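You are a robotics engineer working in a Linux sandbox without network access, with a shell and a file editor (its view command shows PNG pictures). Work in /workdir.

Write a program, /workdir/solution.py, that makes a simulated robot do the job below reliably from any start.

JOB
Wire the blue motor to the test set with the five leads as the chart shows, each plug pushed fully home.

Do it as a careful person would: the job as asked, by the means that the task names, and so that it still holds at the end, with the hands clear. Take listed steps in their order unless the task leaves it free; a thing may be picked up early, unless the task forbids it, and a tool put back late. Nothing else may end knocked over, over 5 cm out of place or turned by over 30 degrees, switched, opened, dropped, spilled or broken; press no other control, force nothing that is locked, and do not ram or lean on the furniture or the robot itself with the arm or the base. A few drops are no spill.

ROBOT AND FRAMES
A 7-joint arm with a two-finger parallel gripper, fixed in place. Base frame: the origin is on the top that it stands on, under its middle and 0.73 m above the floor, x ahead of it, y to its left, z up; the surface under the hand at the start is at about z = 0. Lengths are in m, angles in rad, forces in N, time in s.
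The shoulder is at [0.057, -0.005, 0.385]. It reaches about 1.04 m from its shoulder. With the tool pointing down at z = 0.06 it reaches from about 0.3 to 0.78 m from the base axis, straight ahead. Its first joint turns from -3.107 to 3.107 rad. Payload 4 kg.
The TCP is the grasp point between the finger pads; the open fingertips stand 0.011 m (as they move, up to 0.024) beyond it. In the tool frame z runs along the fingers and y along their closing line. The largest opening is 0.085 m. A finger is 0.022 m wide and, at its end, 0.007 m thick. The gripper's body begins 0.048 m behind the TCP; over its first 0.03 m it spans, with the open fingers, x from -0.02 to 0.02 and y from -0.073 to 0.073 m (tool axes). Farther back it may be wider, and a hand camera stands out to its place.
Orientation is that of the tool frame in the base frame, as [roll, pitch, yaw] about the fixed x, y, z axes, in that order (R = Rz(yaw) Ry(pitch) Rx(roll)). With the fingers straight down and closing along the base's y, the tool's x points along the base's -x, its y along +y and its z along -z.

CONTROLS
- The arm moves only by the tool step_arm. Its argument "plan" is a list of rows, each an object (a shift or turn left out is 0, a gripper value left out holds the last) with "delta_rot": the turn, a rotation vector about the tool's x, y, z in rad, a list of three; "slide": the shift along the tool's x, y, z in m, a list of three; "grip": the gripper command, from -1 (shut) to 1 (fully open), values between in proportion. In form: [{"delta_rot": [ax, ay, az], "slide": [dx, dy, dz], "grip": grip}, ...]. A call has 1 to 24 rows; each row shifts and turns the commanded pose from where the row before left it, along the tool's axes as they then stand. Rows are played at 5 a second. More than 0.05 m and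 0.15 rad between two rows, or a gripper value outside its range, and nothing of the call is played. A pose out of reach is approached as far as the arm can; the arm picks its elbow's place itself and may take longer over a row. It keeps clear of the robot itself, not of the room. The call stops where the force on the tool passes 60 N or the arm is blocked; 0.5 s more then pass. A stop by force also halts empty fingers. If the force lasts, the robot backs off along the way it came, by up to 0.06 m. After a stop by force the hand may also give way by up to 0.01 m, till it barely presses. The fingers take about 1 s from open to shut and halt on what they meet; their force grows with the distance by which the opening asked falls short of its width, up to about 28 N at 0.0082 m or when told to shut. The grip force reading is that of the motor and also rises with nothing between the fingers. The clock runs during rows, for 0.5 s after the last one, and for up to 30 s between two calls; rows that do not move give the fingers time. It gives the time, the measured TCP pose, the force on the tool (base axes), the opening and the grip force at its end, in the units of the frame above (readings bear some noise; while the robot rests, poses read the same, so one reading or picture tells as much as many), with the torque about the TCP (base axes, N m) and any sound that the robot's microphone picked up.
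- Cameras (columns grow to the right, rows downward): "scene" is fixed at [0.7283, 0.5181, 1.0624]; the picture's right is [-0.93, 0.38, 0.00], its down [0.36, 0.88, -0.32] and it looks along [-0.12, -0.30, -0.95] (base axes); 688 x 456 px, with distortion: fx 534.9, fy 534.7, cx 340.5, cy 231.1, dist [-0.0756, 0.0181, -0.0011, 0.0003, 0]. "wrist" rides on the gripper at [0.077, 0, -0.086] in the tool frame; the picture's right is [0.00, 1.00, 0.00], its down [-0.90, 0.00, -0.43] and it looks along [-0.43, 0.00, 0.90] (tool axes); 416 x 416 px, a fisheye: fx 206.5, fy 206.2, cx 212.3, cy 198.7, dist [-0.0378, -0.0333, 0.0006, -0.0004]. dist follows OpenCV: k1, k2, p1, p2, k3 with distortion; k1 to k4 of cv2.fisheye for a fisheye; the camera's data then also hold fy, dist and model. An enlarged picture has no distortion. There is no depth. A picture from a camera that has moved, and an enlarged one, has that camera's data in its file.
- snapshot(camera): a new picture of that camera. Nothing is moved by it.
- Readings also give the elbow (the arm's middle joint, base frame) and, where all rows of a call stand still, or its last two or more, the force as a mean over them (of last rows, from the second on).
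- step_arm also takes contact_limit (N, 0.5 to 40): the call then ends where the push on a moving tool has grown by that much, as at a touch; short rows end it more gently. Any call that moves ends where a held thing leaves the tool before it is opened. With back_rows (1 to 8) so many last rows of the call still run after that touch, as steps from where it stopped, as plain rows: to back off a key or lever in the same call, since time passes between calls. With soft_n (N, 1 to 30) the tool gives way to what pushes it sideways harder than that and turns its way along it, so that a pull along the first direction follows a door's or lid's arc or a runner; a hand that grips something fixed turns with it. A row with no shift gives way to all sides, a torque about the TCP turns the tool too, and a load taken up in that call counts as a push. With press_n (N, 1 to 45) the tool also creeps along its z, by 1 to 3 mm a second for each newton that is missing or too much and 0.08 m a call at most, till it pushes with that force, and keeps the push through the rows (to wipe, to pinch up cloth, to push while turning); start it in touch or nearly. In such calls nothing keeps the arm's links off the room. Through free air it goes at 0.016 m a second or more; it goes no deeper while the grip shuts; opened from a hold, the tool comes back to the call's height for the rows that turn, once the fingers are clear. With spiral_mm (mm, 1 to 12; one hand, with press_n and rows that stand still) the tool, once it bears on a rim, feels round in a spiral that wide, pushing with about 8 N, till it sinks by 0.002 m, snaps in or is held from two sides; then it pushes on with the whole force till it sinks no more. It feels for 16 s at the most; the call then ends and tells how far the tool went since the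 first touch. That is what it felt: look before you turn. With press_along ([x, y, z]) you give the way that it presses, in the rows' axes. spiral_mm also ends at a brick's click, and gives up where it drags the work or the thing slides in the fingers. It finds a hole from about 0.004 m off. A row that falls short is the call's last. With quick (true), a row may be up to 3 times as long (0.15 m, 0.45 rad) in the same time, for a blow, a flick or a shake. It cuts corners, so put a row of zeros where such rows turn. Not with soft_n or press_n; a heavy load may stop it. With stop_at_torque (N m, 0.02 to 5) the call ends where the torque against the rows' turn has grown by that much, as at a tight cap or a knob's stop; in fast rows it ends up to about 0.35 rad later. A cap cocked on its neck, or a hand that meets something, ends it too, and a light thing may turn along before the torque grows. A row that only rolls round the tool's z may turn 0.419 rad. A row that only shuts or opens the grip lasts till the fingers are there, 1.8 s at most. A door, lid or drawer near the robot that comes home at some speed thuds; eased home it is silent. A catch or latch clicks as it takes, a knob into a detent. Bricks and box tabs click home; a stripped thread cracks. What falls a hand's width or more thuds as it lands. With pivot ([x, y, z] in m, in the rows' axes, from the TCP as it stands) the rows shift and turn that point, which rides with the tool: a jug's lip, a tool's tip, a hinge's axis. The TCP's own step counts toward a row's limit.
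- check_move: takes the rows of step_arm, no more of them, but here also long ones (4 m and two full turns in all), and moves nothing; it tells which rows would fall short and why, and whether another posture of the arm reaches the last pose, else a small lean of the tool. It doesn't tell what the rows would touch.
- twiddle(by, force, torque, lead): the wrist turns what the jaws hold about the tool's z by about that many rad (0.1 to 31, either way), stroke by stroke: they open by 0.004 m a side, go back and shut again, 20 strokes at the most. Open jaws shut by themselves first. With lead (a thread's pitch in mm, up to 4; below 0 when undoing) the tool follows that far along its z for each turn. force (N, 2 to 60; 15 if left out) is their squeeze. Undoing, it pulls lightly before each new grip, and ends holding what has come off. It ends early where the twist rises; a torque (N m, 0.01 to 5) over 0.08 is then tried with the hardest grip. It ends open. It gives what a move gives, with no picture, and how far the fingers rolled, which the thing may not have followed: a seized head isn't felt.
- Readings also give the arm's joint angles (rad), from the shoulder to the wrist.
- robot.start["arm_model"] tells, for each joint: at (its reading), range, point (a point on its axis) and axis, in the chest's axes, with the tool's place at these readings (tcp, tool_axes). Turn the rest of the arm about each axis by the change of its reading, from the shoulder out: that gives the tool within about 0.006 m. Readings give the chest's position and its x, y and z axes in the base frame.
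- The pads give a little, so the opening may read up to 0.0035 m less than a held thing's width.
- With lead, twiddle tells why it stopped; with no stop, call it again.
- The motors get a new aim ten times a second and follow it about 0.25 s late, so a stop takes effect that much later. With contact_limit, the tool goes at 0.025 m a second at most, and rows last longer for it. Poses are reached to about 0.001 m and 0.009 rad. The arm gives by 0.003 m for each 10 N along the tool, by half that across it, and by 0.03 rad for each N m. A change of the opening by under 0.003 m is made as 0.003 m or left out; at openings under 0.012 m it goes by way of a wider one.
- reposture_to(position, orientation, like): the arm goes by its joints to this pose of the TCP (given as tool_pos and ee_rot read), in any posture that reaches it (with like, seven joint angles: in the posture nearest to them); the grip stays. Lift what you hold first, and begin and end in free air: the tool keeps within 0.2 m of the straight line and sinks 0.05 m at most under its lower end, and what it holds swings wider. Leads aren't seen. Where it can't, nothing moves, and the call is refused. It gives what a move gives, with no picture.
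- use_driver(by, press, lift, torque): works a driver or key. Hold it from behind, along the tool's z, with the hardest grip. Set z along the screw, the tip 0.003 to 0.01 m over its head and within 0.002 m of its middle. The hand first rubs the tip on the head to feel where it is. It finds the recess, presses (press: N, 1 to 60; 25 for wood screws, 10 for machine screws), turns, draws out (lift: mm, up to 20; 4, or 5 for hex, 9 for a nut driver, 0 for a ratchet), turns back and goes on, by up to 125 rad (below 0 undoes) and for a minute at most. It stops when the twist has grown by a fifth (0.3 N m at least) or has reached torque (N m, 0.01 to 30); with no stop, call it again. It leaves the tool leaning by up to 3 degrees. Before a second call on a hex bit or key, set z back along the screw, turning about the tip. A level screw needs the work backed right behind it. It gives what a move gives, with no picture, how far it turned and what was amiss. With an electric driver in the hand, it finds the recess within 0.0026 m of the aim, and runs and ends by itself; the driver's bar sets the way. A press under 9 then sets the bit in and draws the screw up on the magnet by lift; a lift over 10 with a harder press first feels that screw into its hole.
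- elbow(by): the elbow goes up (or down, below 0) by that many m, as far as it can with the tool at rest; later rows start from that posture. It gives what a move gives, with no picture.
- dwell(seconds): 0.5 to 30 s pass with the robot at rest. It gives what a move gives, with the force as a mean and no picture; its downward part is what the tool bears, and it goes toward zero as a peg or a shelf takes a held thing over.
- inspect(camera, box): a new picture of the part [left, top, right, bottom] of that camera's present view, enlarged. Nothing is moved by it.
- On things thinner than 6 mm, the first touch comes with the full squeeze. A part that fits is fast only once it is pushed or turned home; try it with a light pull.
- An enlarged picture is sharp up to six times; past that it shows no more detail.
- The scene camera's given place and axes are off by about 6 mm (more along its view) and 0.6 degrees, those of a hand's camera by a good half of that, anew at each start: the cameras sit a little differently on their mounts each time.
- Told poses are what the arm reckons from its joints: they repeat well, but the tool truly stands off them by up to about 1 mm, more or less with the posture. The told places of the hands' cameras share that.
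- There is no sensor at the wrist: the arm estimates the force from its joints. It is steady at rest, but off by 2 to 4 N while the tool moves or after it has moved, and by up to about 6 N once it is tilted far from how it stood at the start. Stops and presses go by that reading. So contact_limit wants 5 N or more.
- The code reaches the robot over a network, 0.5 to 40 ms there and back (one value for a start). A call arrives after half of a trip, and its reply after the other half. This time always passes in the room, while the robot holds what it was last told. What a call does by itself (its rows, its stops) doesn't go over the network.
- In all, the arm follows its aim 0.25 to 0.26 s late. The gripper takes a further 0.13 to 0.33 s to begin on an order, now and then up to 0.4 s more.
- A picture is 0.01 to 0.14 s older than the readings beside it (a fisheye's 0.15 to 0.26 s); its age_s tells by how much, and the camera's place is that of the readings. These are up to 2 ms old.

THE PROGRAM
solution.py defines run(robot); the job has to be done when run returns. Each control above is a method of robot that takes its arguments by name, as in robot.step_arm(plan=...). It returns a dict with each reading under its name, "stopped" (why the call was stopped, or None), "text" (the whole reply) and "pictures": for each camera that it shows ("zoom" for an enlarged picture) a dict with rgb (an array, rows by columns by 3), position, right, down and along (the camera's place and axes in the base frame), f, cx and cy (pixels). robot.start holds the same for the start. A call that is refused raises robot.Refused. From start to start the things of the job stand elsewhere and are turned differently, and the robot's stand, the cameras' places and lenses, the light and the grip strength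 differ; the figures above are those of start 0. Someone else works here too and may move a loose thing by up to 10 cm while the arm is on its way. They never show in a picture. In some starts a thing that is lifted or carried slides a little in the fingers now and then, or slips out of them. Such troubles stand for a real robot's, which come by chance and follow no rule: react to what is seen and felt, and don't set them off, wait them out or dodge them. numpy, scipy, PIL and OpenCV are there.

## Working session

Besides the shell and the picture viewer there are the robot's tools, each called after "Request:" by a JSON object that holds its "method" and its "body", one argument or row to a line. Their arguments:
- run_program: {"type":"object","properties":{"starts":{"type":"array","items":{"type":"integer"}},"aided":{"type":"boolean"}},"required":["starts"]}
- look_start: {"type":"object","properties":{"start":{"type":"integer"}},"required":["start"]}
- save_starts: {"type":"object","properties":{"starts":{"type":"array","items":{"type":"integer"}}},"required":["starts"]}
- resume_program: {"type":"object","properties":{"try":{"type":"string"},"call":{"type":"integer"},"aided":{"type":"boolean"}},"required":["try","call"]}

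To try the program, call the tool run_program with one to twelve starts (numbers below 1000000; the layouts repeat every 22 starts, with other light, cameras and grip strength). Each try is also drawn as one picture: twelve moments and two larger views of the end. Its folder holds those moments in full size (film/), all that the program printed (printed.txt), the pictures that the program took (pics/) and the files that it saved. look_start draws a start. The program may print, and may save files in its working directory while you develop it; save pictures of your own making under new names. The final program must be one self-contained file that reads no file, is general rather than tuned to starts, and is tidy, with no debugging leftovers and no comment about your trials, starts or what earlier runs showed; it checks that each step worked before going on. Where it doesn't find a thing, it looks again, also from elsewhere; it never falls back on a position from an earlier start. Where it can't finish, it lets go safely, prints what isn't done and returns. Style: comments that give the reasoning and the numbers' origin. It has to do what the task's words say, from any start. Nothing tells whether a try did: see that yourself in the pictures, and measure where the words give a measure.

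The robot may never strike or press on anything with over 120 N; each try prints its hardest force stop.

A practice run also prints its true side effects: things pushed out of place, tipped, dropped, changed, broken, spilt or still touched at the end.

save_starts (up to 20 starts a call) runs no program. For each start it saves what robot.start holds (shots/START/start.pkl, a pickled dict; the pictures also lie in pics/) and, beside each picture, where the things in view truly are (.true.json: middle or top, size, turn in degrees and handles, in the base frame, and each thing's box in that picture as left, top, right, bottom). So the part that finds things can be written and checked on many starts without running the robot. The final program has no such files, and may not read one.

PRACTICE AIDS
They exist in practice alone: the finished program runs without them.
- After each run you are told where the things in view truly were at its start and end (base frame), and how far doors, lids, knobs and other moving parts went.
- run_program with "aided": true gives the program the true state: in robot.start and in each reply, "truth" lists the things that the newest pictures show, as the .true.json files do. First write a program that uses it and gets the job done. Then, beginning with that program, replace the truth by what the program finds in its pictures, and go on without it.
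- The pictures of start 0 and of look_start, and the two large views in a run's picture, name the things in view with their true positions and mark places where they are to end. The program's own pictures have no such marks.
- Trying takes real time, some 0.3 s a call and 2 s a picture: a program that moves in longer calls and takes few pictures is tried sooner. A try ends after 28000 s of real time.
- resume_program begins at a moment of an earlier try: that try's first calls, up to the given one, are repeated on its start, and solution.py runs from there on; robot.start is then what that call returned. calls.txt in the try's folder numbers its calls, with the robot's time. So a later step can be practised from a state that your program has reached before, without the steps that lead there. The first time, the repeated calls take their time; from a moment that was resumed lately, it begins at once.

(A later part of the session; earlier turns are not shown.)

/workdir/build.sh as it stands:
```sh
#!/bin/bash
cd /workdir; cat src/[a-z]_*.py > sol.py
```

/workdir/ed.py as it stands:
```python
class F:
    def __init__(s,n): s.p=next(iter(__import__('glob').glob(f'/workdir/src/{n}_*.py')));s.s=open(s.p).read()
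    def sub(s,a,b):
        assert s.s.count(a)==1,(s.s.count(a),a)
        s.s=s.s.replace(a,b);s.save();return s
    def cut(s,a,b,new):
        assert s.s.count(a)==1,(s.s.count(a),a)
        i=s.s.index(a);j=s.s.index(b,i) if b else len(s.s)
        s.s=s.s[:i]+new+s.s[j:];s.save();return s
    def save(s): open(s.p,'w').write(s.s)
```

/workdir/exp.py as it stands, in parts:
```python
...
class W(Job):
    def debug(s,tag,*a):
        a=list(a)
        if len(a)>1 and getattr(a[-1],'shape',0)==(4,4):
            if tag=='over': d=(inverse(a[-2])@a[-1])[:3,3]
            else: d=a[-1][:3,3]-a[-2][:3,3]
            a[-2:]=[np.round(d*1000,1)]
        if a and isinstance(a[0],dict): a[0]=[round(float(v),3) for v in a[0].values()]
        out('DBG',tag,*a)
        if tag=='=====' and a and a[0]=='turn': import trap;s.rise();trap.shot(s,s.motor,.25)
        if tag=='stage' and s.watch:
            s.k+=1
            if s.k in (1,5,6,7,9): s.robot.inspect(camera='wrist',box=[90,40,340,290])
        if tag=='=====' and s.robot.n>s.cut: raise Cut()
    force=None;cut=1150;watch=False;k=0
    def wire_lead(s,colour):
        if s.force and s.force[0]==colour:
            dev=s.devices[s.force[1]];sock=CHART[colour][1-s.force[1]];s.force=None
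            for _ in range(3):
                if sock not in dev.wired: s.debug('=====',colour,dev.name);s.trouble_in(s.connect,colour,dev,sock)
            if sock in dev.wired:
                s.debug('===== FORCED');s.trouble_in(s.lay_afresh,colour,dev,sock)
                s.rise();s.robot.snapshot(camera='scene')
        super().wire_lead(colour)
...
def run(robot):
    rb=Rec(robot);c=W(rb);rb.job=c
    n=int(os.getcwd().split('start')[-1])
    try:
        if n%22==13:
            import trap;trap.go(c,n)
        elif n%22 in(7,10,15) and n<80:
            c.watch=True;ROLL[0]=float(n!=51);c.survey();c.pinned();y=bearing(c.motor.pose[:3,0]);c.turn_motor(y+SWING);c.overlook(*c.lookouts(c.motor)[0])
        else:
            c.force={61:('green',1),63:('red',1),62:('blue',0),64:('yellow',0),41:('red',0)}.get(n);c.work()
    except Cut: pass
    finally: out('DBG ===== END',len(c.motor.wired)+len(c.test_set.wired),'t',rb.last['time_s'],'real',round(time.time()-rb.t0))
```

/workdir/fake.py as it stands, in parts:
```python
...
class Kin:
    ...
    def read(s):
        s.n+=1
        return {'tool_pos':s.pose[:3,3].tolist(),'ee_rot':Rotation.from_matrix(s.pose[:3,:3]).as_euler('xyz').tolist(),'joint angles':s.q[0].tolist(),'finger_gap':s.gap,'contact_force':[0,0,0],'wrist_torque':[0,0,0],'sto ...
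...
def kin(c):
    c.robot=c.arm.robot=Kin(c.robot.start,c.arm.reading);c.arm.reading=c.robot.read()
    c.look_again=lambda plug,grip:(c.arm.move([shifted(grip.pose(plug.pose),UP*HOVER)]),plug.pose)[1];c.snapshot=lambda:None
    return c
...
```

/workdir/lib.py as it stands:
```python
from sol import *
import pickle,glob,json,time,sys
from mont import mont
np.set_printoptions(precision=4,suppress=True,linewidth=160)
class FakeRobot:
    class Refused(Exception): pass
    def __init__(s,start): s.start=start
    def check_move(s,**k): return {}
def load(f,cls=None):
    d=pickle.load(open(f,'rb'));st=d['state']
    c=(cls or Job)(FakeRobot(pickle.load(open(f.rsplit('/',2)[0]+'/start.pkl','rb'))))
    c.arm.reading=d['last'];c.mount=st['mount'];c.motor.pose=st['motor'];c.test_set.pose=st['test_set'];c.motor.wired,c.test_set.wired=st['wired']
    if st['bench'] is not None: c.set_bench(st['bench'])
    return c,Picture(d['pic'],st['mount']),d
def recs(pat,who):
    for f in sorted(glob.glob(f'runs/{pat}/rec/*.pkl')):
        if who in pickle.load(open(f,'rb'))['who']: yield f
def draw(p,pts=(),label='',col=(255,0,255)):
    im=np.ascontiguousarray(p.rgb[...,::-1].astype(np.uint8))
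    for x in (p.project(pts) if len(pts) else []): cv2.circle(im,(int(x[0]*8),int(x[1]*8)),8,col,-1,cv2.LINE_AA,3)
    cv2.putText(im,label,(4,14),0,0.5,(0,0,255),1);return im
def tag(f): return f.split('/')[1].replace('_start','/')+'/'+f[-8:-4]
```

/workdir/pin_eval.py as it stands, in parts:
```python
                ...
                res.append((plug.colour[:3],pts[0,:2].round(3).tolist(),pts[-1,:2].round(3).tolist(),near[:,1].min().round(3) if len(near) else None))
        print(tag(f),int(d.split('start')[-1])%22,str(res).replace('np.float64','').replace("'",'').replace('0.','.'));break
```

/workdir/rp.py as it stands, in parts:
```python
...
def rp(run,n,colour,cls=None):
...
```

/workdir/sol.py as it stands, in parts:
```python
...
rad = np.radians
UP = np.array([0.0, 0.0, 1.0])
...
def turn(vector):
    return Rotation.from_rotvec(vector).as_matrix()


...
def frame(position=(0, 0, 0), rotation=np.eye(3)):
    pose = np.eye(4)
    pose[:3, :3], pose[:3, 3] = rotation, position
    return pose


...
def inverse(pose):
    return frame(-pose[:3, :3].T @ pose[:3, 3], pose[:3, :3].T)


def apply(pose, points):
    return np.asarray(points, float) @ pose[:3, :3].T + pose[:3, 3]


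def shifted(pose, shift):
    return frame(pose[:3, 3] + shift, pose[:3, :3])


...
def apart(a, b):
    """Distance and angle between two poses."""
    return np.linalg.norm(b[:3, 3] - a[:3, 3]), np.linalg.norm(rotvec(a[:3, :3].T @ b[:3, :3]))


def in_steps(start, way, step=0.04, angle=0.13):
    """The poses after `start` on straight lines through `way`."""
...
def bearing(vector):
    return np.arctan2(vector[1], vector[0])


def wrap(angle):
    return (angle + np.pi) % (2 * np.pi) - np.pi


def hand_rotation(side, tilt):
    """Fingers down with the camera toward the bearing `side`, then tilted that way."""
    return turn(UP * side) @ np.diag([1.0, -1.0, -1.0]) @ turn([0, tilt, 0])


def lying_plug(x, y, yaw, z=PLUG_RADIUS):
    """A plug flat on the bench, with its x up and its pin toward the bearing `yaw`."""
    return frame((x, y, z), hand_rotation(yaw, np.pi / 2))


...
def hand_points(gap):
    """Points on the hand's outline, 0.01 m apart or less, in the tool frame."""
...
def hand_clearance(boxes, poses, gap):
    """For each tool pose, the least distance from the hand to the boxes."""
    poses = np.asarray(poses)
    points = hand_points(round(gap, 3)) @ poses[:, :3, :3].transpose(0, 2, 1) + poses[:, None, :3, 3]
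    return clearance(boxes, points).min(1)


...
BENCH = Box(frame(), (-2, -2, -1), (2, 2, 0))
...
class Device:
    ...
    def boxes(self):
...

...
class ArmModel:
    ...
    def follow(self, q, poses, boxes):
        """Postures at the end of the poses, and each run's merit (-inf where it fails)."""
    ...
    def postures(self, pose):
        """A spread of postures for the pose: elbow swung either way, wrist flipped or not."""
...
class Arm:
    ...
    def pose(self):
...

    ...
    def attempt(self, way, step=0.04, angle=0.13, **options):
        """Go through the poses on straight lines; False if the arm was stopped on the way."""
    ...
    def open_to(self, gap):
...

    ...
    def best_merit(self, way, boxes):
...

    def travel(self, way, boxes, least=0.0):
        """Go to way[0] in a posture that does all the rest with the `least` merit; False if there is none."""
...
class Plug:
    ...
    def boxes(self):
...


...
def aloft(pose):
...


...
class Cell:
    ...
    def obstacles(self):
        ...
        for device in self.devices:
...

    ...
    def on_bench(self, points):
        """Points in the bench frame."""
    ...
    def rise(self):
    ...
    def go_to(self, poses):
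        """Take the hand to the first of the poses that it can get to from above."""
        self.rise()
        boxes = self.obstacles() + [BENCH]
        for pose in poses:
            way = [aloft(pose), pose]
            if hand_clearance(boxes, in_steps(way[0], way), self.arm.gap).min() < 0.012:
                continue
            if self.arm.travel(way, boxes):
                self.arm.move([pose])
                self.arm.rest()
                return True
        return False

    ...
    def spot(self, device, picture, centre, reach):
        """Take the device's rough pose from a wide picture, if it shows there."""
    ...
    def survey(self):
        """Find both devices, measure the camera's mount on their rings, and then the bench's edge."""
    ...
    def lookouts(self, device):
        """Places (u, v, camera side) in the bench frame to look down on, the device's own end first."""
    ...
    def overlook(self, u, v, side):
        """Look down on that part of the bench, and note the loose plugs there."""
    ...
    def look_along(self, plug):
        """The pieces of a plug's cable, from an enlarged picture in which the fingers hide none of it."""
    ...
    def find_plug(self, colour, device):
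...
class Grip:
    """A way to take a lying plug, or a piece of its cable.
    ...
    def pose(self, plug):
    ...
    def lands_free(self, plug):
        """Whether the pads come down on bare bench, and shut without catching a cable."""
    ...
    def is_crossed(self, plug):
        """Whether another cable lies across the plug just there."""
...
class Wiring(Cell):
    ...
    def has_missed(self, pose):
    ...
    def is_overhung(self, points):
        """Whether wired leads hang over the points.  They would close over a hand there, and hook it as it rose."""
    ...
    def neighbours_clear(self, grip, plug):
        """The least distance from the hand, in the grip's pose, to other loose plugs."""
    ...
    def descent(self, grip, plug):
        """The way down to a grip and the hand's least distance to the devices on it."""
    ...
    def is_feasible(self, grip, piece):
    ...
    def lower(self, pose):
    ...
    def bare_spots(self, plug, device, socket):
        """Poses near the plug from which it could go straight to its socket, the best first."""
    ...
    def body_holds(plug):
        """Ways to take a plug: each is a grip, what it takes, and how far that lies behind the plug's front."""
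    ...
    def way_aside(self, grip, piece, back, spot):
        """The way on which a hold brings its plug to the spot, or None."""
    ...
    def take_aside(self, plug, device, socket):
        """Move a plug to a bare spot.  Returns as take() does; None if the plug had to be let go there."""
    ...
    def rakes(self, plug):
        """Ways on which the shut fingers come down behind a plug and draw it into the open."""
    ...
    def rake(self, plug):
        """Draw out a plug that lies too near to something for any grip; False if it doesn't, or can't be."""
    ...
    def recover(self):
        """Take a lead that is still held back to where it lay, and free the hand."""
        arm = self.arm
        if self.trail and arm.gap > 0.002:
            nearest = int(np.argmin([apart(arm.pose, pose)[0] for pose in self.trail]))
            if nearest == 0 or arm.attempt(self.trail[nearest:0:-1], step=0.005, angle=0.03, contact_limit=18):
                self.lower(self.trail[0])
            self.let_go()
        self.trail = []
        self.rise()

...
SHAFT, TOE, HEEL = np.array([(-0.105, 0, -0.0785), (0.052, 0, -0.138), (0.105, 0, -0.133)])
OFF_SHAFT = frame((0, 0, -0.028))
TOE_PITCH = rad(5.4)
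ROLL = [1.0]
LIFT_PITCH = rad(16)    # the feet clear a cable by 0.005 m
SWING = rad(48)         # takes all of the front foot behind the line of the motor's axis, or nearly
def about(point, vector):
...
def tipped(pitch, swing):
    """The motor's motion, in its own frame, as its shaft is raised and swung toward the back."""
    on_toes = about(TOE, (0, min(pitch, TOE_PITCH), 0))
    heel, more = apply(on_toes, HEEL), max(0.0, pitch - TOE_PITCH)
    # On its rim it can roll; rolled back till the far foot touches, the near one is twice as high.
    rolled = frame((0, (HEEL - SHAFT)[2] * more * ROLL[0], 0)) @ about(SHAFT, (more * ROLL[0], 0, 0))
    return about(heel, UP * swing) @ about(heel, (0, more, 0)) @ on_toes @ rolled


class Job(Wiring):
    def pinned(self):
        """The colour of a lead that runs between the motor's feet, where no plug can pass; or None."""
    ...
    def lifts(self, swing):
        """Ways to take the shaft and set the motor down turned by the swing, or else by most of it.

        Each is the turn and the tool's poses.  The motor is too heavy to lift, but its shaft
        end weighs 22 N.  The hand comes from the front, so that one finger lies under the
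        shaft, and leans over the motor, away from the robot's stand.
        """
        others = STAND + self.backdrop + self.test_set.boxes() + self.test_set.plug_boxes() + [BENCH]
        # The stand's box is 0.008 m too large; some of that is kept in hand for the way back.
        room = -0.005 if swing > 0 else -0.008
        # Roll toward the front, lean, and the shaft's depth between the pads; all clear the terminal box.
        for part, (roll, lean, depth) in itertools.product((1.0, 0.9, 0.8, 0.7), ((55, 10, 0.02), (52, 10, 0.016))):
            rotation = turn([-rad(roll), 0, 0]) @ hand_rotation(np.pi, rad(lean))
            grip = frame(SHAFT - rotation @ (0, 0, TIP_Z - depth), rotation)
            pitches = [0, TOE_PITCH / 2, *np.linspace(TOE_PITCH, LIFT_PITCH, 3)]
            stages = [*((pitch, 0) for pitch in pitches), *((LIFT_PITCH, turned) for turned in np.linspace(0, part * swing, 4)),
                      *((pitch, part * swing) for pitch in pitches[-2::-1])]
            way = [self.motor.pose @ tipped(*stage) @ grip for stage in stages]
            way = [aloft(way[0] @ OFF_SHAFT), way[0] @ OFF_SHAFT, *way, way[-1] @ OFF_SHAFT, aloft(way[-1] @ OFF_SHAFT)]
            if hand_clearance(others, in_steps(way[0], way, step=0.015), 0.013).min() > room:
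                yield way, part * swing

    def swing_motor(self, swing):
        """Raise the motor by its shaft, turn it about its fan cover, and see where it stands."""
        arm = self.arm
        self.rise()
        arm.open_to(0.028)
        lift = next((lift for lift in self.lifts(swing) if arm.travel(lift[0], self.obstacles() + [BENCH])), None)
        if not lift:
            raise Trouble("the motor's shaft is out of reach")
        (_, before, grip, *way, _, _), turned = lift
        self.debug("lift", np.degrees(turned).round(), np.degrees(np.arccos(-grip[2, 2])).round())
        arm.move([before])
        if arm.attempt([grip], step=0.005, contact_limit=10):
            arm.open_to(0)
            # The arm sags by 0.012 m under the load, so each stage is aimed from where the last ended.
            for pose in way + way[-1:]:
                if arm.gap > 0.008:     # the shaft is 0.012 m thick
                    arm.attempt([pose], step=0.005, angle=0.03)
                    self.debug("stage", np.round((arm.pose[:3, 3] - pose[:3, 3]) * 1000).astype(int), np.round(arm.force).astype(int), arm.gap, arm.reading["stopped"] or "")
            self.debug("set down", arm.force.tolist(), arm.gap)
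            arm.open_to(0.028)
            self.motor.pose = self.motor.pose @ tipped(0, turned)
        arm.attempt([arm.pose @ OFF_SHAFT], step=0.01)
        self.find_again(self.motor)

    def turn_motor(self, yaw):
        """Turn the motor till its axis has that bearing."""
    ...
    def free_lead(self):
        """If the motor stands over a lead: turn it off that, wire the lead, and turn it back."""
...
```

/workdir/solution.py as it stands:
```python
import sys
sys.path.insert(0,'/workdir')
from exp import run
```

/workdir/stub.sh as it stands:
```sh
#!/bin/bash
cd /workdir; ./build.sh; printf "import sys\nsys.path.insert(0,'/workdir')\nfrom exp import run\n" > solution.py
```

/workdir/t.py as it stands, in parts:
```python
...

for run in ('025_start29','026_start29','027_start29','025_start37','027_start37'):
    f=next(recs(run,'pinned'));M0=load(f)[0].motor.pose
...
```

View /workdir/v/m.png

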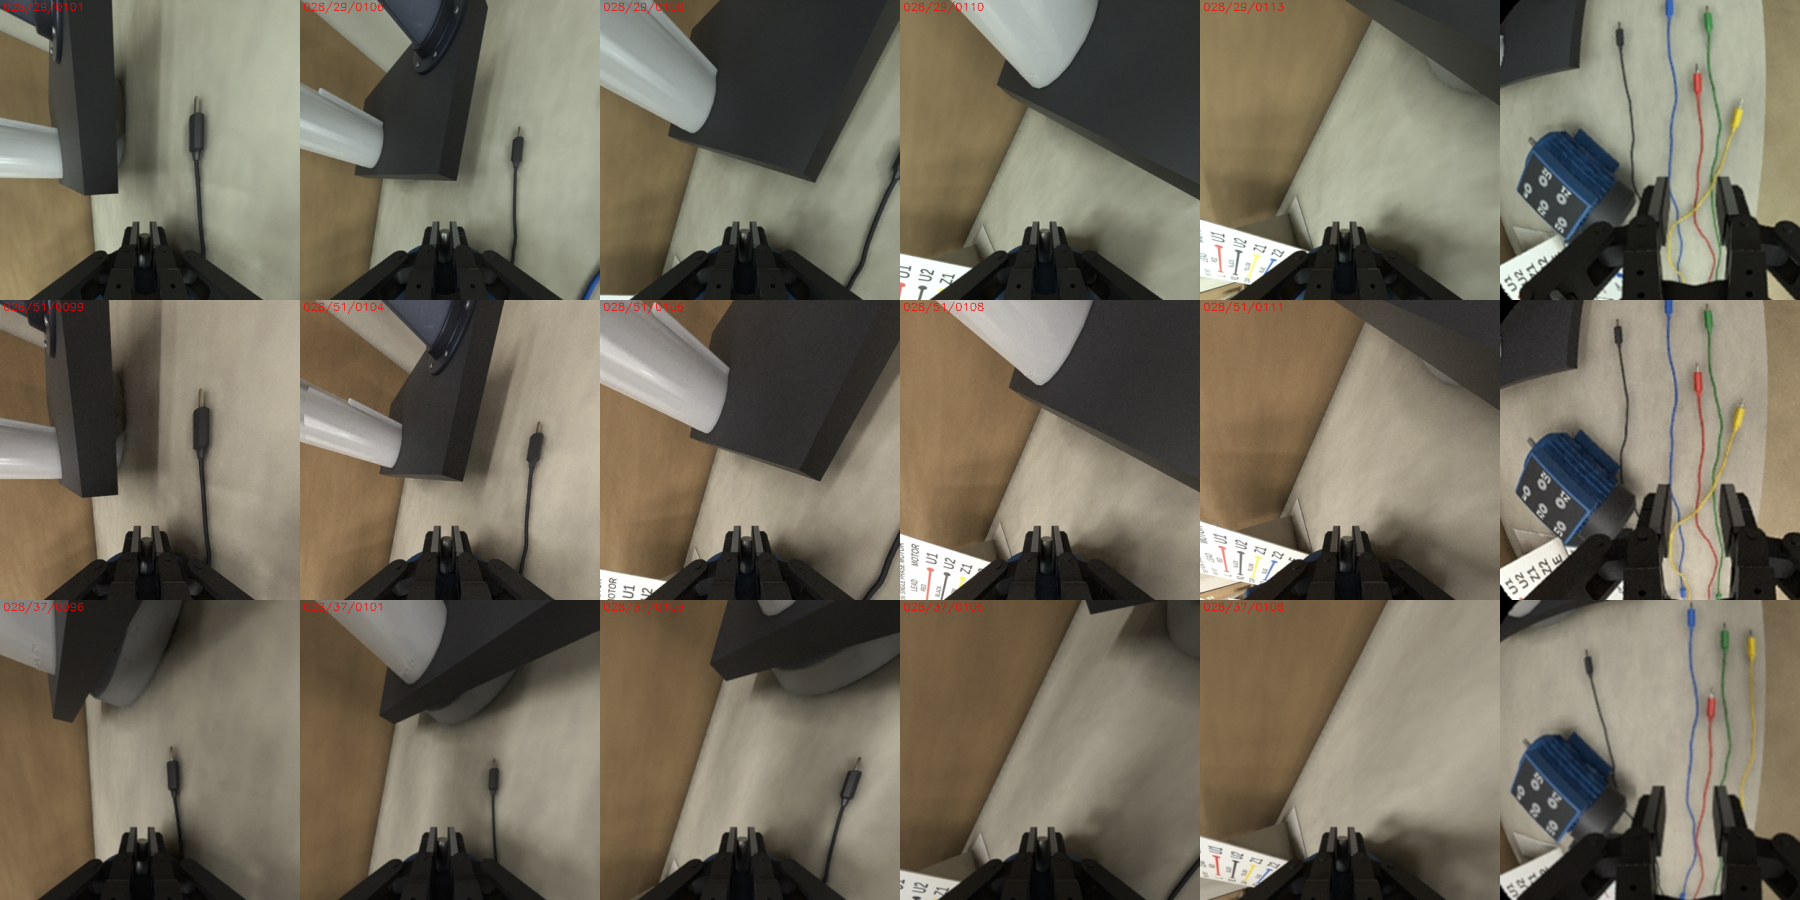

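```bash
cd /workdir && python - <<'E'
from ed import F
f=F('f')
f.sub("ROLL = [1.0]\n","")
f.sub("* more * ROLL[0], 0)) @ about(SHAFT, (more * ROLL[0], 0, 0))","* more, 0)) @ about(SHAFT, (more, 0, 0))")
f.cut("            way = [aloft(way[0] @ OFF_SHAFT)","            if hand_clearance",'''            # The hand comes and goes more upright, or the wrist would pass too near to the shoulder.
            upright = frame(rotation=rotation.T @ turn([rad(30), 0, 0]) @ rotation)
            first, last = way[0] @ OFF_SHAFT, way[-1] @ OFF_SHAFT
            way = [aloft(first @ upright), first, *way, last, aloft(last @ upright)]
''')
f.sub("(_, before, grip, *way, _, _), turned = lift","(above, before, grip, *way, _, beyond), turned = lift")
f.sub("for pose in way + way[-1:]:","for pose in way:")
f.sub("""            self.motor.pose = self.motor.pose @ tipped(0, turned)
        arm.attempt([arm.pose @ OFF_SHAFT], step=0.01)
""","""            self.motor.pose, above = self.motor.pose @ tipped(0, turned), beyond
            self.test_set.may_have_moved = True     # the fan cover can brush it
        arm.attempt([arm.pose @ OFF_SHAFT, above], step=0.015)
""")
e=F('e')
e.sub("""            nearest = int(np.argmin([apart(arm.pose, pose)[0] for pose in self.trail]))
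            if nearest == 0 or arm.attempt(self.trail[nearest:0:-1], step=0.005, angle=0.03, contact_limit=18):
                self.lower(self.trail[0])
""","""            trail = self.trail[:1] + in_steps(self.trail[0], self.trail[1:], step=0.01)
            nearest = int(np.argmin([apart(arm.pose, pose)[0] for pose in trail]))
            if nearest < 2 or arm.attempt(trail[nearest - 1:0:-1], step=0.005, angle=0.03, contact_limit=18):
                self.lower(trail[0])
""")
s=open('exp.py').read()
s=s.replace("c.watch=True;ROLL[0]=float(n!=51);c.survey();c.pinned();y=bearing(c.motor.pose[:3,0]);c.turn_motor(y+SWING);c.overlook(*c.lookouts(c.motor)[0])","c.cut=420;c.survey();c.free_lead();c.rise()")
open('exp.py','w').write(s)
E
./stub.sh; cat > t2.py <<'E'
from fake import *
for run in ('026_start29','026_start54','026_start37'):
    f=next(recs(run,'pinned'));c,p,d=load(f);kin(c);c.arm.open_to(.028);sw=SWING
    for _ in (1,-1):
      for way,t in c.lifts(sw):
        ok=c.arm.travel(way,c.obstacles()+[BENCH])
        if ok: break
      print(run,round(np.degrees(t)),round(c.arm.best_merit(way,c.obstacles()+[BENCH]),2),ok,hand_clearance(c.motor.boxes(),in_steps(way[0],way[1:2],step=.005),.028).min().round(4),np.degrees(np.arccos(-way[0][2,2])).round())
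      c.motor.pose=c.motor.pose@tipped(0,t);sw=-t
for run,n in (('026_start29',152),('027_start29',132),('027_start54',127),('027_start54',149),('027_start37',127)):
    c,plug=rp(run,n,'black');kin(c);c.look_along=lambda p:[]
    print(run,n,apply(inverse(c.test_set.pose),plug.pose[:3,3]).round(3),np.degrees(wrap(plug.yaw-bearing(c.test_set.pose[:3,0]))).round(),np.linalg.norm(plug.pose[:2,3]).round(3))
    spots=list(itertools.islice(c.bare_spots(plug,c.test_set,'N1'),4));print('  spots',[c.on_bench(s[:3,3])[:2].round(2).tolist() for s in spots])
    hs=[(g,p) for g,p,b in c.body_holds(plug) if c.is_feasible(g,p)]
    print('  ',[(g.back,g.gap,round(np.degrees(g.tilt)),round(np.degrees(g.roll)),int(g.flip),round(c.descent(g,p.pose)[1]*1000),round(c.arm.best_merit(c.descent(g,p.pose)[0],c.obstacles()),2),sum(bool(c.way_aside(g,p,0,s)) for s in spots)) for g,p in hs].__repr__().replace('np.float64',''))
E
python t2.py
```

```text
026_start29 48 0.51 True -0.0055 27.0
026_start29 -48 0.51 True -0.0055 27.0
026_start54 48 0.29 True -0.0055 27.0
026_start54 -48 0.28 True -0.0055 27.0
026_start37 38 0.34 True -0.0055 27.0
026_start37 -38 0.34 True -0.0055 27.0
026_start29 152 [ 0.138  0.104 -0.063] 1.0 0.752
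  spots [[0.07, -0.11], [0.14, -0.18], [0.02, -0.13], [0.21, -0.19]]
   [(0.012, 0.034, 0, 0, 0, 8, (0.62), 3), (0.012, 0.034, 0, 12, 0, 8, (0.27), 3), (0.012, 0.034, 0, -12, 0, 8, (0.79), 4), (0.012, 0.034, 12, -12, 0, 6, (1.0), 4)]
027_start29 132 [ 0.134  0.104 -0.063] 1.0 0.747
  spots [[0.15, -0.18], [0.07, -0.12], [0.03, -0.12], [0.22, -0.19]]
   [(0.012, 0.034, 0, -12, 0, 4, (0.85), 4)]
027_start54 127 [ 0.15   0.104 -0.063] 1.0 0.844
  spots [[0.09, -0.19], [0.13, -0.19], [0.11, -0.12], [0.16, -0.13]]
   [(0.012, 0.034, 20, -12, 0, 8, (1.0), 4), (0.012, 0.034, 12, -12, 0, 15, (0.45), 3)]
027_start54 149 [ 0.153  0.104 -0.063] 18.0 0.847
  spots [[0.09, -0.19], [0.1, -0.12], [0.13, -0.19], [0.15, -0.13]]
   [(0.008, 0.018, 20, -12, 0, 6, (1.0), 4), (0.012, 0.034, 20, -12, 0, 7, (1.0), 4), (0.012, 0.034, 12, -12, 0, 16, (0.64), 3)]
027_start37 127 [ 0.158  0.107 -0.062] 6.0 0.854
  spots [[0.16, -0.15], [0.12, -0.11], [0.06, -0.11], [0.02, -0.13]]
   [(0.008, 0.018, 20, -12, 0, 6, (0.53), 4), (0.012, 0.034, 20, 0, 0, 6, (0.8), 4), (0.012, 0.034, 20, -12, 0, 13, (1.0), 4), (0.012, 0.034, 12, -12, 0, 21, (0.23), 4)]
```

```bash
cd /workdir && awk '$1>=140 && $1<=147' runs/027_start29/log.txt | cut -c1-250; echo; awk '$1>=138 && $1<=163' runs/027_start54/log.txt | cut -c1-210 | grep -v dwel; cat > t2.py <<'E'
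from fake import *
f=next(recs('026_start37','pinned'));c,p,d=load(f);kin(c);c.arm.open_to(.028)
B=c.obstacles()+[BENCH]
for way,t in itertools.islice(c.lifts(SWING),4):
    last=way[-2];r=[round(np.degrees(t)),round(c.arm.best_merit(way[1:-1],B),2)]
    Mx=(c.motor.pose@tipped(0,t))[:3,:3]
    for a,b in ((0,0),(15,0),(30,0),(0,15),(0,30),(15,20),(30,30),(-10,20)):
        R=Mx@turn([0,rad(b),0])@turn([rad(a),0,0])@Mx.T
        r.append(round(c.arm.best_merit(way[1:-1]+[aloft(frame(last[:3,3],R@last[:3,:3]))],B),2))
    print(str(r).replace('np.float64',''))
q=c.arm.model.postures(way[1]);q,m=c.arm.model.follow(q,in_steps(way[1],way[1:-1]),B);print(q[np.argmax(m)],c.arm.model.high,last[:3,3]-.3*last[:3,2])
E
python t2.py
```

```text
141 step t 187.4 p [0.599, 0.3806, 0.28] F [-0.2, -1.0, -0.1] gap 0.0279 q [0.8, 0.9, 0.2, 0.8, 0.0, 1.3, -1.2] own/go_to/travel/move/attempt/play 
142 step t 189.0 p [0.5637, 0.3751, 0.2773] F [0.2, -0.7, 1.1] gap 0.0279 q [0.8, 0.9, 0.3, 0.8, -0.1, 1.5, -1.8] own/go_to/travel/move/attempt/play 
143 step t 190.1 p [0.5432, 0.3712, 0.2758] F [1.2, 0.3, 0.2] gap 0.0279 q [0.9, 0.9, 0.4, 0.8, -0.2, 1.5, -2.2] own/go_to/travel/move/attempt/play 
144 step t 190.9 p [0.5426, 0.3708, 0.2677] F [1.0, -1.1, 0.2] gap 0.0279 q [0.9, 0.9, 0.4, 0.9, -0.2, 1.5, -2.2] /look_down/go_to/move/attempt/play 
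145 dwel t 191.9 p [0.5427, 0.3706, 0.2674] F [1.4, -1.2, 0.0] gap 0.0279 q [0.9, 0.9, 0.4, 0.9, -0.2, 1.5, -2.2] ds/look_along/look_down/go_to/rest 
146 pic zoom f 487.2 aside/<genexpr>/holds/look_along/enlarge
147 step t 193.7 p [0.5428, 0.3707, 0.2767] F [0.4, -1.8, -0.8] gap 0.0284 q [0.9, 0.9, 0.4, 0.8, -0.2, 1.5, -2.2] ouble_in/recover/rise/attempt/play 

138 step t 167.8 p [0.7813, 0.2815, 0.2796] F [-1.0, 0.2, -0.5] gap 0.0284 q [0.5, 1.0, 0.2, 0.8, -0.1, 1.0, 0.4] ake_aside/travel/move/attempt/play 
139 step t 168.9 p [0.7812, 0.2815, 0.2795] F [-0.9, 0.2, -0.6] gap 0.0344 q [0.5, 1.0, 0.2, 0.8, -0.1, 1.0, 0.4] ct/take_aside/pick_up/open_to/play 
140 step t 170.6 p [0.7803, 0.2806, 0.0973] F [0.3, 0.8, 1.1] gap 0.0344 q [0.5, 1.2, 0.2, 1.0, -0.1, 0.6, 0.4] ke_aside/pick_up/move/attempt/play 
141 step t 172.1 p [0.7804, 0.2805, 0.0613] F [0.3, -0.3, 0.6] gap 0.0344 q [0.5, 1.2, 0.2, 0.9, -0.1, 0.6, 0.4] ke_aside/pick_up/move/attempt/play 
142 step t 173.6 p [0.7806, 0.2804, 0.0453] F [0.0, 0.7, 0.3] gap 0.0344 q [0.5, 1.3, 0.2, 1.0, -0.1, 0.5, 0.4] ick_up/settle_at/move/attempt/play 
143 step t 174.5 p [0.781, 0.2819, 0.0472] F [0.9, -1.9, 1.7] gap 0.0344 q [0.5, 1.3, 0.2, 0.9, -0.1, 0.6, 0.4] ick_up/settle_at/move/attempt/play 
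144 step t 176.1 p [0.7807, 0.2824, 0.0476] F [0.4, -0.5, 1.4] gap 0.0344 q [0.5, 1.3, 0.2, 0.9, -0.1, 0.6, 0.4] ick_up/settle_at/move/attempt/play 
145 step t 176.8 p [0.7811, 0.2812, 0.0466] F [2.5, 0.9, -0.2] gap 0.0344 q [0.5, 1.3, 0.2, 0.9, -0.1, 0.6, 0.4] ick_up/settle_at/move/attempt/play 
146 step t 178.6 p [0.7812, 0.2813, 0.0298] F [-0.6, -1.6, 1.5] gap 0.0344 q [0.5, 1.3, 0.2, 0.9, -0.1, 0.5, 0.4] aside/pick_up/shut_on/attempt/play ['stopped in row 5: the force on the tool changed by as much 
147 step t 180.8 p [0.7837, 0.2825, 0.0384] F [-1.5, -1.9, 1.2] gap 0.0 q [0.5, 1.3, 0.2, 0.9, -0.1, 0.5, 0.4] aside/pick_up/shut_on/open_to/play ['stopped in row 1: the held thing left the tool; the commanded 
148 step t 182.5 p [0.7835, 0.2816, 0.2097] F [0.6, -0.3, 1.1] gap 0.0 q [0.5, 1.0, 0.2, 0.9, -0.1, 0.8, 0.4] ouble_in/recover/rise/attempt/play 
149 step t 183.6 p [0.7834, 0.2816, 0.2785] F [-0.4, -0.8, -1.2] gap 0.0 q [0.5, 1.0, 0.2, 0.8, -0.1, 1.0, 0.4] ouble_in/recover/rise/attempt/play 
150 repo t 186.7 p [0.7296, 0.3362, 0.2817] F [0.1, -0.5, -2.6] gap 0.0 q [0.5, 1.2, 0.3, 0.3, -0.2, 1.5, -0.5] rlook/look_down/go_to/travel/swing ['like [0.0, 0.01, 0.05, -0.01, -0.05, 0.01, 0.0]']
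152 step t 188.2 p [0.7294, 0.3346, 0.2814] F [0.0, -0.8, -0.8] gap 0.0 q [0.5, 1.2, 0.3, 0.3, -0.2, 1.5, -0.4] own/go_to/travel/move/attempt/play 
153 step t 189.1 p [0.7294, 0.3361, 0.2815] F [-1.1, -2.9, 1.0] gap 0.0 q [0.5, 1.2, 0.3, 0.3, -0.2, 1.5, -0.5] /look_down/go_to/move/attempt/play 
155 pic wrist f 206.5 e_in/connect/find_plug/overlook/snapshot
156 pic zoom f 1046.8 find_plug/look_closer/close_view/enlarge
158 step t 205.3 p [0.6658, 0.2843, 0.2774] F [0.3, -0.4, -0.1] gap 0.0 q [0.6, 0.9, 0.3, 0.9, -0.1, 1.3, -1.0] own/go_to/travel/move/attempt/play 
159 step t 206.3 p [0.6402, 0.2637, 0.2761] F [1.3, -0.4, -1.2] gap 0.0 q [0.7, 0.9, 0.4, 1.0, -0.1, 1.2, -1.2] own/go_to/travel/move/attempt/play 
160 step t 207.1 p [0.6405, 0.2634, 0.2671] F [-0.2, -1.2, 2.6] gap 0.0 q [0.7, 0.9, 0.4, 1.0, -0.1, 1.2, -1.2] /look_down/go_to/move/attempt/play 
162 pic zoom f 337.0 aside/<genexpr>/holds/look_along/enlarge
163 step t 209.9 p [0.6399, 0.2633, 0.2754] F [0.2, -1.0, -1.6] gap 0.0 q [0.7, 0.9, 0.4, 1.0, -0.1, 1.3, -1.2] ouble_in/recover/rise/attempt/play 
[48, (0.29), (-inf), (-inf), (-inf), (0.2), (0.28), (0.23), (0.28), (0.25)]
[48, (0.22), (-inf), (-inf), (-inf), (0.18), (0.22), (0.19), (0.22), (0.21)]
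[43, (0.48), (0.22), (0.17), (-inf), (0.42), (0.47), (0.43), (0.47), (0.47)]
[43, (0.41), (0.21), (0.18), (-inf), (0.39), (0.4), (0.39), (0.41), (0.4)]
[ 0.3694  1.4786 -0.8471  2.3836  1.5157  1.7623  1.0927] [3.0543 2.1991 3.0543 2.5307 3.0543 2.042  3.0543] [0.1969 0.215  0.2638]
```

```bash
cd /workdir && cat > t2.py <<'E'
from fake import *
f=next(recs('026_start37','pinned'));c,p,d=load(f);kin(c);c.arm.open_to(.028)
way,t=next(c.lifts(SWING));first=way[1];Mx=c.motor.pose[:3,:3]
for a,b in ((0,0),(0,15),(0,25),(-10,20)):
    R=Mx@turn([0,rad(b),0])@turn([rad(a),0,0])@Mx.T
    print(a,b,(1000*hand_clearance(c.motor.boxes(),in_steps(first,[aloft(frame(first[:3,3],R@first[:3,:3]))],step=.02),.028)).round())
class D(Job):
    def debug(s,*a): print('DBG',*a[:2])
for run,n in (('027_start29',132),('027_start54',149)):
    c,plug=rp(run,n,'black',D);kin(c);c.look_along=lambda p:[];c.pick_up=lambda *a:1/0
    tr=c.arm.travel
    def travel(way,boxes,least=0):
        r=tr(way,boxes,least);print('  travel',len(way),least,r,round(c.arm.best_merit(way,boxes),2));return r
    c.arm.travel=travel
    try: c.take_aside(plug,c.test_set,'N1')
    except Exception as e: print(run,repr(e))
E
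python t2.py | uniq -c | head -50
```

```text
      1 0 0 [ -3.   1.   4.   6.  21.  35.  47.  62.  79.  96. 113.]
      1 0 15 [ -3.   1.   5.  10.  24.  39.  51.  66.  82.  99. 117.]
      1 0 25 [ -4.   1.   6.  12.  26.  42.  53.  68.  85. 102. 120.]
      1 -10 20 [ -3.  -0.   5.  13.  29.  41.  54.  70.  88. 106. 124.]
      1   travel 7 0 False -inf
      1   travel 7 0 True 0.44
      1 DBG rough {'back': 0.012, 'gap': 0.034, 'tilt': np.float64(0.0), 'roll': np.float64(-0.20943951023931956), 'flip': False, 'floor': 0.0}
      1 027_start29 ZeroDivisionError('division by zero')
      3   travel 20 0.55 False -inf
      3   travel 20 0.3 False -inf
      3   travel 20 0.0 False -inf
      1   travel 8 0 False -inf
      1   travel 19 0.55 True 0.6
      1 DBG rough {'back': 0.008, 'gap': 0.018, 'tilt': np.float64(0.3490658503988659), 'roll': np.float64(-0.20943951023931956), 'flip': False, 'floor': 0.0}
      1 027_start54 ZeroDivisionError('division by zero')
```

```bash
cd /workdir && cat >> rp.py <<'E'
def exact(run,n,colour,dev,cls=None):
    """find_plug itself, on the recorded pictures after call n"""
    fs=iter([f for f in sorted(glob.glob(f'runs/{run}/rec/*.pkl')) if int(f[-8:-4])>n and 'find_plug' in pickle.load(open(f,'rb'))['who']][:12])
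    import itertools as it
    f0=next(fs);c=load(f0,cls)[0];fs=it.chain([f0],fs)
    def pic(*a):
        c2,p,d=load(next(fs),cls);c.arm.reading=c2.arm.reading;return p
    c.snapshot=c.enlarge=pic;c.look_down=lambda *a,**k:True
    plug=c.find_plug(colour,c.devices[dev]);del c.look_down
    return c,plug
E
cat > t2.py <<'E'
from fake import *
class D(Job):
    def debug(s,*a): print('DBG',*a[:2])
for run,n in (('027_start29',132),('027_start54',149)):
    c,plug=exact(run,n,'black',1,D);kin(c);c.look_along=lambda p:[];c.pick_up=lambda *a:1/0
    print(apply(inverse(c.test_set.pose),plug.pose[:3,3]).round(4),np.degrees(plug.yaw).round(1),len(list(itertools.islice(c.bare_spots(plug,c.test_set,'N1'),4))),sum(c.is_feasible(g,p) for g,p,b in c.body_holds(plug)))
    try: c.take_aside(plug,c.test_set,'N1')
    except Exception as e: print(run,repr(e))
E
python t2.py | uniq -c | head -50
```

```text
      1 [ 0.1338  0.1037 -0.0626] 6.5 4 0
      1 027_start29 OutOfReach('there is no way to get at the black plug')
      1 [ 0.1535  0.1041 -0.063 ] 26.0 4 3
      1 027_start54 OutOfReach('there is no way to get at the black plug')
```

```bash
cd /workdir && cat > t2.py <<'E'
from fake import *
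class D(Job):
    def debug(s,*a): print('DBG',*a[:2])
c,plug=exact('027_start54',149,'black',1,D);kin(c)
spots=list(itertools.islice(c.bare_spots(plug,c.test_set,'N1'),4));print([c.on_bench(s[:3,3])[:2].round(2).tolist() for s in spots])
for g,p,b in c.body_holds(plug):
    if c.is_feasible(g,p):
        for s in spots:
            w=c.way_aside(g,p,0,s);down=c.descent(g,p.pose)[0]
            print(g.back,round(np.degrees(g.tilt)),round(np.degrees(g.roll)),w and len(w),w and round(c.arm.best_merit(down+w,c.obstacles()+[BENCH]),2),w and c.arm.travel(down+w,c.obstacles()+[BENCH]))
c,plug=exact('027_start29',132,'black',1,D);kin(c)
r=[]
for g,p,b in c.body_holds(plug):
    way,room=c.descent(g,p.pose)
    if room>-.002: r.append((g.back,g.gap,round(np.degrees(g.tilt)),round(np.degrees(g.roll)),int(g.flip),round(room*1000,1),round(c.arm.best_merit(way,c.obstacles()+[BENCH]),2)))
print(str(r).replace('np.float64',''),len(list(c.rakes(plug))))
E
python t2.py | uniq -c | head -50
```

```text
      1 [[0.09, -0.19], [0.13, -0.19], [0.12, -0.13], [0.16, -0.13]]
      2 0.008 20 -12 5 -inf False
      2 0.008 20 -12 4 -inf False
      4 0.012 20 -12 4 -inf False
      1 0.012 12 -12 4 -inf False
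      1 0.012 12 -12 None None None
      2 0.012 12 -12 4 -inf False
      1 [(0.008, 0.018, 20, 0, 1, (0.2), (-inf)), (0.015, 0.018, 35, 0, 1, (0.1), (-inf)), (0.008, 0.018, 35, 0, 1, (0.2), (-inf)), (0.015, 0.018, 0, -12, 0, (-1.9), (-inf)), (0.023, 0.018, 0, -12, 0, (-1.9), (0.26)), (0.008, 0.018, 0, -12, 0, (-1.9), (-inf)), (0.015, 0.018, 0, -12, 1, (-1.9), (-inf)), (0.023, 0.018, 0, -12, 1, (-1.9), (0.24)), (0.008, 0.018, 0, -12, 1, (-1.9), (-inf)), (0.015, 0.018, 20, -12, 1, (-0.1), (-inf)), (0.023, 0.018, 20, -12, 1, (-0.8), (-inf)), (0.008, 0.018, 20, -12, 1, (0.0), (-inf)), (0.015, 0.018, 35, -12, 1, (1.4), (-inf)), (0.023, 0.018, 35, -12, 1, (0.2), (-inf)), (0.008, 0.018, 35, -12, 1, (4.4), (-inf)), (0.012, 0.034, 0, 0, 0, (3.9), (0.71)), (0.012, 0.034, 0, 12, 0, (3.9), (0.43)), (0.012, 0.034, 12, 12, 0, (-0.6), (1.0)), (0.012, 0.034, 0, -12, 0, (4.0), (0.85)), (0.012, 0.034, 12, -12, 0, (0.9), (1.0))] 0
```

```bash
cd /workdir && python - <<'E'
from ed import F
f=F('f')
f.cut("            # The hand comes and goes more upright","            first, last",'''            # Aloft the hand leans farther over the motor, or the wrist would pass too near to the shoulder.
            leaning = frame(rotation=rotation.T @ turn([0, rad(25), 0]) @ rotation)
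''')
f.sub("way = [aloft(first @ upright), first, *way, last, aloft(last @ upright)]","way = [aloft(first @ leaning), first, *way, last, aloft(last @ leaning)]")
e=F('e')
e.sub("ASKEW_GRIPS = [Grip(0.012, 0.034, rad(tilt), rad(roll)) for roll in (0, 12, -12) for tilt in (0, 20, 12, 30)]",
 "ASKEW_GRIPS = [Grip(0.012, 0.034, rad(tilt), rad(roll)) for tilt, roll in ((0, 0), (20, 0), (12, 0), (30, 0), (0, 12), (0, -12))]")
e.sub("""    def is_feasible(self, grip, piece):
        way, room = self.descent(grip, piece.pose)
        return room > 0.004 and""","""    def is_feasible(self, grip, piece, least=ROOM):
        way, room = self.descent(grip, piece.pose)
        return room > least and""")
e.sub("HIGH = PIN","ROOM = 0.004            # between hand and device, twice the error of their poses\nHIGH = PIN")
e.cut("        def risk(hold):","    def way_aside",'''        @functools.lru_cache(maxsize=None)
        def risk(hold):
            grip, piece, back = hold
            tight = max(0.0, 1 - self.descent(grip, piece.pose)[1] / ROOM)
            return (max(0.0, 0.001 - self.neighbours_clear(grip, piece.pose)) / 0.001 + 3 * grip.is_crossed(piece)
                    + (1 + 4 * grip.tilt if grip.floor else 3 * (not grip.lands_free(piece)))
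                    + 4 * self.has_missed(grip.pose(piece.pose)) + 5 * back * (1 + 2 * grip.tilt)
                    + 1.5 * (grip in ASKEW_GRIPS) + (1 + 2 * tight if tight else 0))

        def feasible(hold):
            return self.is_feasible(*hold[:2], least=0.0005)

        holds = sorted(self.body_holds(plug), key=risk)
        yield from filter(feasible, [hold for hold in holds if risk(hold) < 2])
        holds = [hold for hold in holds if risk(hold) >= 2]
        holds += [(grip, piece, back) for back, piece in self.look_along(plug)[1::2] for grip in CABLE_GRIPS
                  if not self.is_overhung(piece.pose[:3, 3])]
        yield from filter(feasible, sorted(holds, key=risk))

    def moves(self, plug, spots):
        """Pairs of a hold and a spot.  As a last resort the plug is only shifted, which takes less reach."""
        holds, again = itertools.tee(self.holds(plug))
        yield from ((hold, spot) for hold in holds for spot in spots)
        yield from ((hold, lying_plug(*spot[:2, 3], hold[1].yaw)) for hold in again for spot in spots)

''')
e.sub("in ((hold, spot) for hold in self.holds(plug) for spot in spots):","in self.moves(plug, spots):")
e.sub("""        return next((way for way in ways
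                     if hand_clearance(self.obstacles(), in_steps(way[0], way, step=0.02), grip.gap).min() > 0.004), None)""","""        least = min(ROOM, self.descent(grip, piece.pose)[1] - 0.001)
        return next((way for way in ways
                     if hand_clearance(self.obstacles(), in_steps(way[0], way, step=0.02), grip.gap).min() > least), None)""")
E
./stub.sh; cat > t2.py <<'E'
from fake import *
for run in ('026_start29','026_start54','026_start37'):
    f=next(recs(run,'pinned'));c,p,d=load(f);kin(c);c.arm.open_to(.028);sw=SWING
    for _ in (1,-1):
      for way,t in c.lifts(sw):
        ok=c.arm.travel(way,c.obstacles()+[BENCH])
        if ok: break
      print(run,round(np.degrees(t)),round(c.arm.best_merit(way,c.obstacles()+[BENCH]),2),ok)
      c.motor.pose=c.motor.pose@tipped(0,t);sw=-t
class D(Job):
    def debug(s,*a): print('DBG',a[0],np.round(list(a[1].values()),3),a[2])
for run,n in (('026_start29',152),('027_start29',132),('027_start54',127),('027_start54',149),('027_start37',127)):
    c,plug=exact(run,n,'black',1,D);kin(c);c.look_along=lambda p:[];c.pick_up=lambda *a:1/0;t=time.time()
    try: c.rake(plug) and print('rake');c.take_aside(plug,c.test_set,'N1')
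    except Exception as e: print(run,repr(e),round(time.time()-t))
E
python t2.py
```

```text
026_start29 48 0.21 True
026_start29 -48 0.21 True
026_start54 48 0.44 True
026_start54 -48 0.43 True
026_start37 48 0.24 True
026_start37 -48 0.24 True
DBG rough [0.012 0.034 0.    0.    0.    0.   ] [[0.12, -0.19], [0.12, -0.18], [0.07, -0.11]]
026_start29 ZeroDivisionError('division by zero') 3
DBG rough [ 0.012  0.034  0.    -0.209  0.     0.   ] [[0.12, -0.19], [0.12, -0.18], [0.03, -0.12]]
027_start29 ZeroDivisionError('division by zero') 6
027_start54 OutOfReach('there is no way to get at the black plug') 8
DBG rough [ 0.015  0.018  0.349 -0.209  0.     0.   ] [[0.15, -0.19], [0.15, -0.19], [0.09, -0.19]]
027_start54 ZeroDivisionError('division by zero') 13
DBG rough [ 0.008  0.018  0.349 -0.209  0.     0.   ] [[0.15, -0.18], [0.15, -0.18], [0.1, -0.1]]
027_start37 ZeroDivisionError('division by zero') 8
```

```bash
cd /workdir && sed -i 's/turn(\[0, rad(25), 0\])/turn([0, rad(18), 0])/' src/f_job.py && ./stub.sh && cat > t3.py <<'E'
from fake import *
for run in ('026_start29','026_start37'):
    f=next(recs(run,'pinned'));c,p,d=load(f);way,t=next(c.lifts(SWING));print(c.arm.best_merit(way,c.obstacles()+[BENCH]))
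c,plug=exact('027_start54',127,'black',1);kin(c)
r=[];print(apply(inverse(c.test_set.pose),plug.pose[:3,3]).round(4))
for g,p,b in c.body_holds(plug)+[(Grip(b,.018,rad(t),rad(ro)),plug,0) for b in (.008,.015) for t in (10,20,30) for ro in (-20,-28)]:
    way,room=c.descent(g,p.pose)
    if room>-.004:
        m=c.arm.best_merit(way,c.obstacles()+[BENCH])
        if m>0: r.append((g.back,g.gap,round(np.degrees(g.tilt)),round(np.degrees(g.roll)),int(g.flip),round(room*1000,1),round(m,2)))
print(str(r).replace('np.float64',''),len(list(c.rakes(plug))))
E
python t3.py
```

```text
0.32346735281600736
0.21223181401700955
[ 0.1503  0.1042 -0.063 ]
[(0.008, 0.018, 20, -12, 0, (-2.5), (0.64)), (0.008, 0.018, 20, 0, 0, (-3.8), (0.93)), (0.012, 0.034, 20, 0, 0, (-1.1), (1.0)), (0.008, 0.018, 20, -20, 0, (0.9), (0.25)), (0.008, 0.018, 30, -20, 0, (-3.4), (1.0)), (0.008, 0.018, 30, -28, 0, (7.0), (1.0)), (0.015, 0.018, 20, -20, 0, (0.9), (0.45)), (0.015, 0.018, 30, -20, 0, (-3.5), (1.0)), (0.015, 0.018, 30, -28, 0, (6.8), (1.0))] 12
```

```bash
cd /workdir && python - <<'E'
from ed import F
e=F('e')
e.cut("        for slant, i, lean, camera, behind in itertools.product(","            way = [aloft(start), shifted(start, UP * 0.02)",'''        corners = np.array([(x, y, TIP_Z) for x in (-PAD_HALF, PAD_HALF) for y in (-PAD_THICK, PAD_THICK)])
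        # The hand shows its narrow side to what is in the way, or else leans well off it; a slant adds reach.
        stances = [(lean, side) for lean in (0, 15, 30) for side in (180, 0)] + [(30, 90), (30, -90)]
        for slant, i, (lean, side), behind in itertools.product(
                rad([0, 25, -25, 40, -40]), np.argsort(-gain)[:5], rad(stances), (0.01, 0.013, 0.017)):
            rotation = turn(outs[i] * slant) @ turn(np.cross(UP, outs[i]) * lean) @ hand_rotation(towards[i] + side, 0)
            tips = corners @ rotation.T
            lead = tips @ (0.1 * outs[i] - UP)
            corner = tips[lead > lead.max() - 0.001].mean(0)        # the lowest of the leading edge
            start = frame(body - behind * outs[i] - corner, rotation)
''')
E
./stub.sh; cat > t3.py <<'E'
from fake import *
for run,n,dev in (('027_start54',127,1),('027_start29',132,1),('027_start37',127,1),('027_start29',147,0)):
    c,plug=exact(run,n,'black',dev);kin(c);t=time.time();r=[]
    for w in c.rakes(plug):
        m=c.arm.best_merit(w,c.obstacles()+[BENCH]);R=c.bench[:3,:3].T@w[2][:3,:3]
        if m>0: r.append((np.round(R[:2,2],2).tolist(),np.round(R[:2,0],1).tolist(),round(np.degrees(bearing(c.bench[:3,:3].T@(w[3]-w[2])[:3,3]))),round(m,2),round(hand_clearance(c.obstacles(),in_steps(w[0],w),0.).min()*1000),round(apply(w[2],hand_points(0.))[:,2].min()*1000,1)))
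        if len(r)>2: break
    print(run,round(time.time()-t),str(r).replace('np.float64',''))
E
python t3.py
```

```text
027_start54 4 [([0.51, -0.34], [0.1, -0.9], 110, (1.0), 3, (0.0)), ([0.51, -0.34], [-0.1, 0.9], 110, (1.0), 3, (0.0))]
027_start29 3 []
027_start37 4 [([0.41, -0.26], [-0.1, -1.0], 90, (0.81), 6, (0.0)), ([0.41, -0.26], [0.1, 1.0], 90, (0.81), 6, (0.0)), ([0.62, -0.26], [-0.2, -1.0], 90, (1.0), 4, (0.0))]
027_start29 1 [([-0.0, -0.26], [-0.0, -1.0], 90, (0.84), 5, (0.0)), ([-0.0, -0.26], [0.0, 1.0], 90, (0.83), 5, (0.0)), ([-0.41, -0.26], [0.1, -1.0], 90, (1.0), 4, (0.0))]
```

```bash
cd /workdir && python - <<'E'
from ed import F
e=F('e')
e.cut("        # The hand shows its narrow side to what is in the way, or else","            tips = corners",'''        for slant, i, lean, side, behind in itertools.product(
                rad([0, 25, -25, 40, -40]), np.argsort(-gain)[:5], rad([0, 15, 30]), (np.pi, 0), (0.01, 0.013, 0.017)):
            # The hand shows its narrow side to what is in the way; a lean clears that, a slant adds reach.
            rotation = turn(outs[i] * slant) @ turn(np.cross(UP, outs[i]) * lean) @ hand_rotation(towards[i] + side, 0)
''')
E
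./stub.sh; python t3.py | cut -c1-150; sed -i 's/c.cut=420;c.survey();c.free_lead();c.rise()/c.work()/' exp.py; sed -i 's/cut=1150/cut=1300/' exp.py
```

```text
027_start54 5 [([0.51, -0.34], [0.1, -0.9], 110, (1.0), 3, (0.0)), ([0.51, -0.34], [-0.1, 0.9], 110, (1.0), 3, (0.0))]
027_start29 4 []
027_start37 5 [([0.41, -0.26], [-0.1, -1.0], 90, (0.81), 6, (0.0)), ([0.41, -0.26], [0.1, 1.0], 90, (0.81), 6, (0.0)), ([0.62, -0.26], [-0.2, -1.0], 9
027_start29 1 [([-0.0, -0.26], [-0.0, -1.0], 90, (0.84), 5, (0.0)), ([-0.0, -0.26], [0.0, 1.0], 90, (0.83), 5, (0.0)), ([-0.41, -0.26], [0.1, -1.0], 9
```

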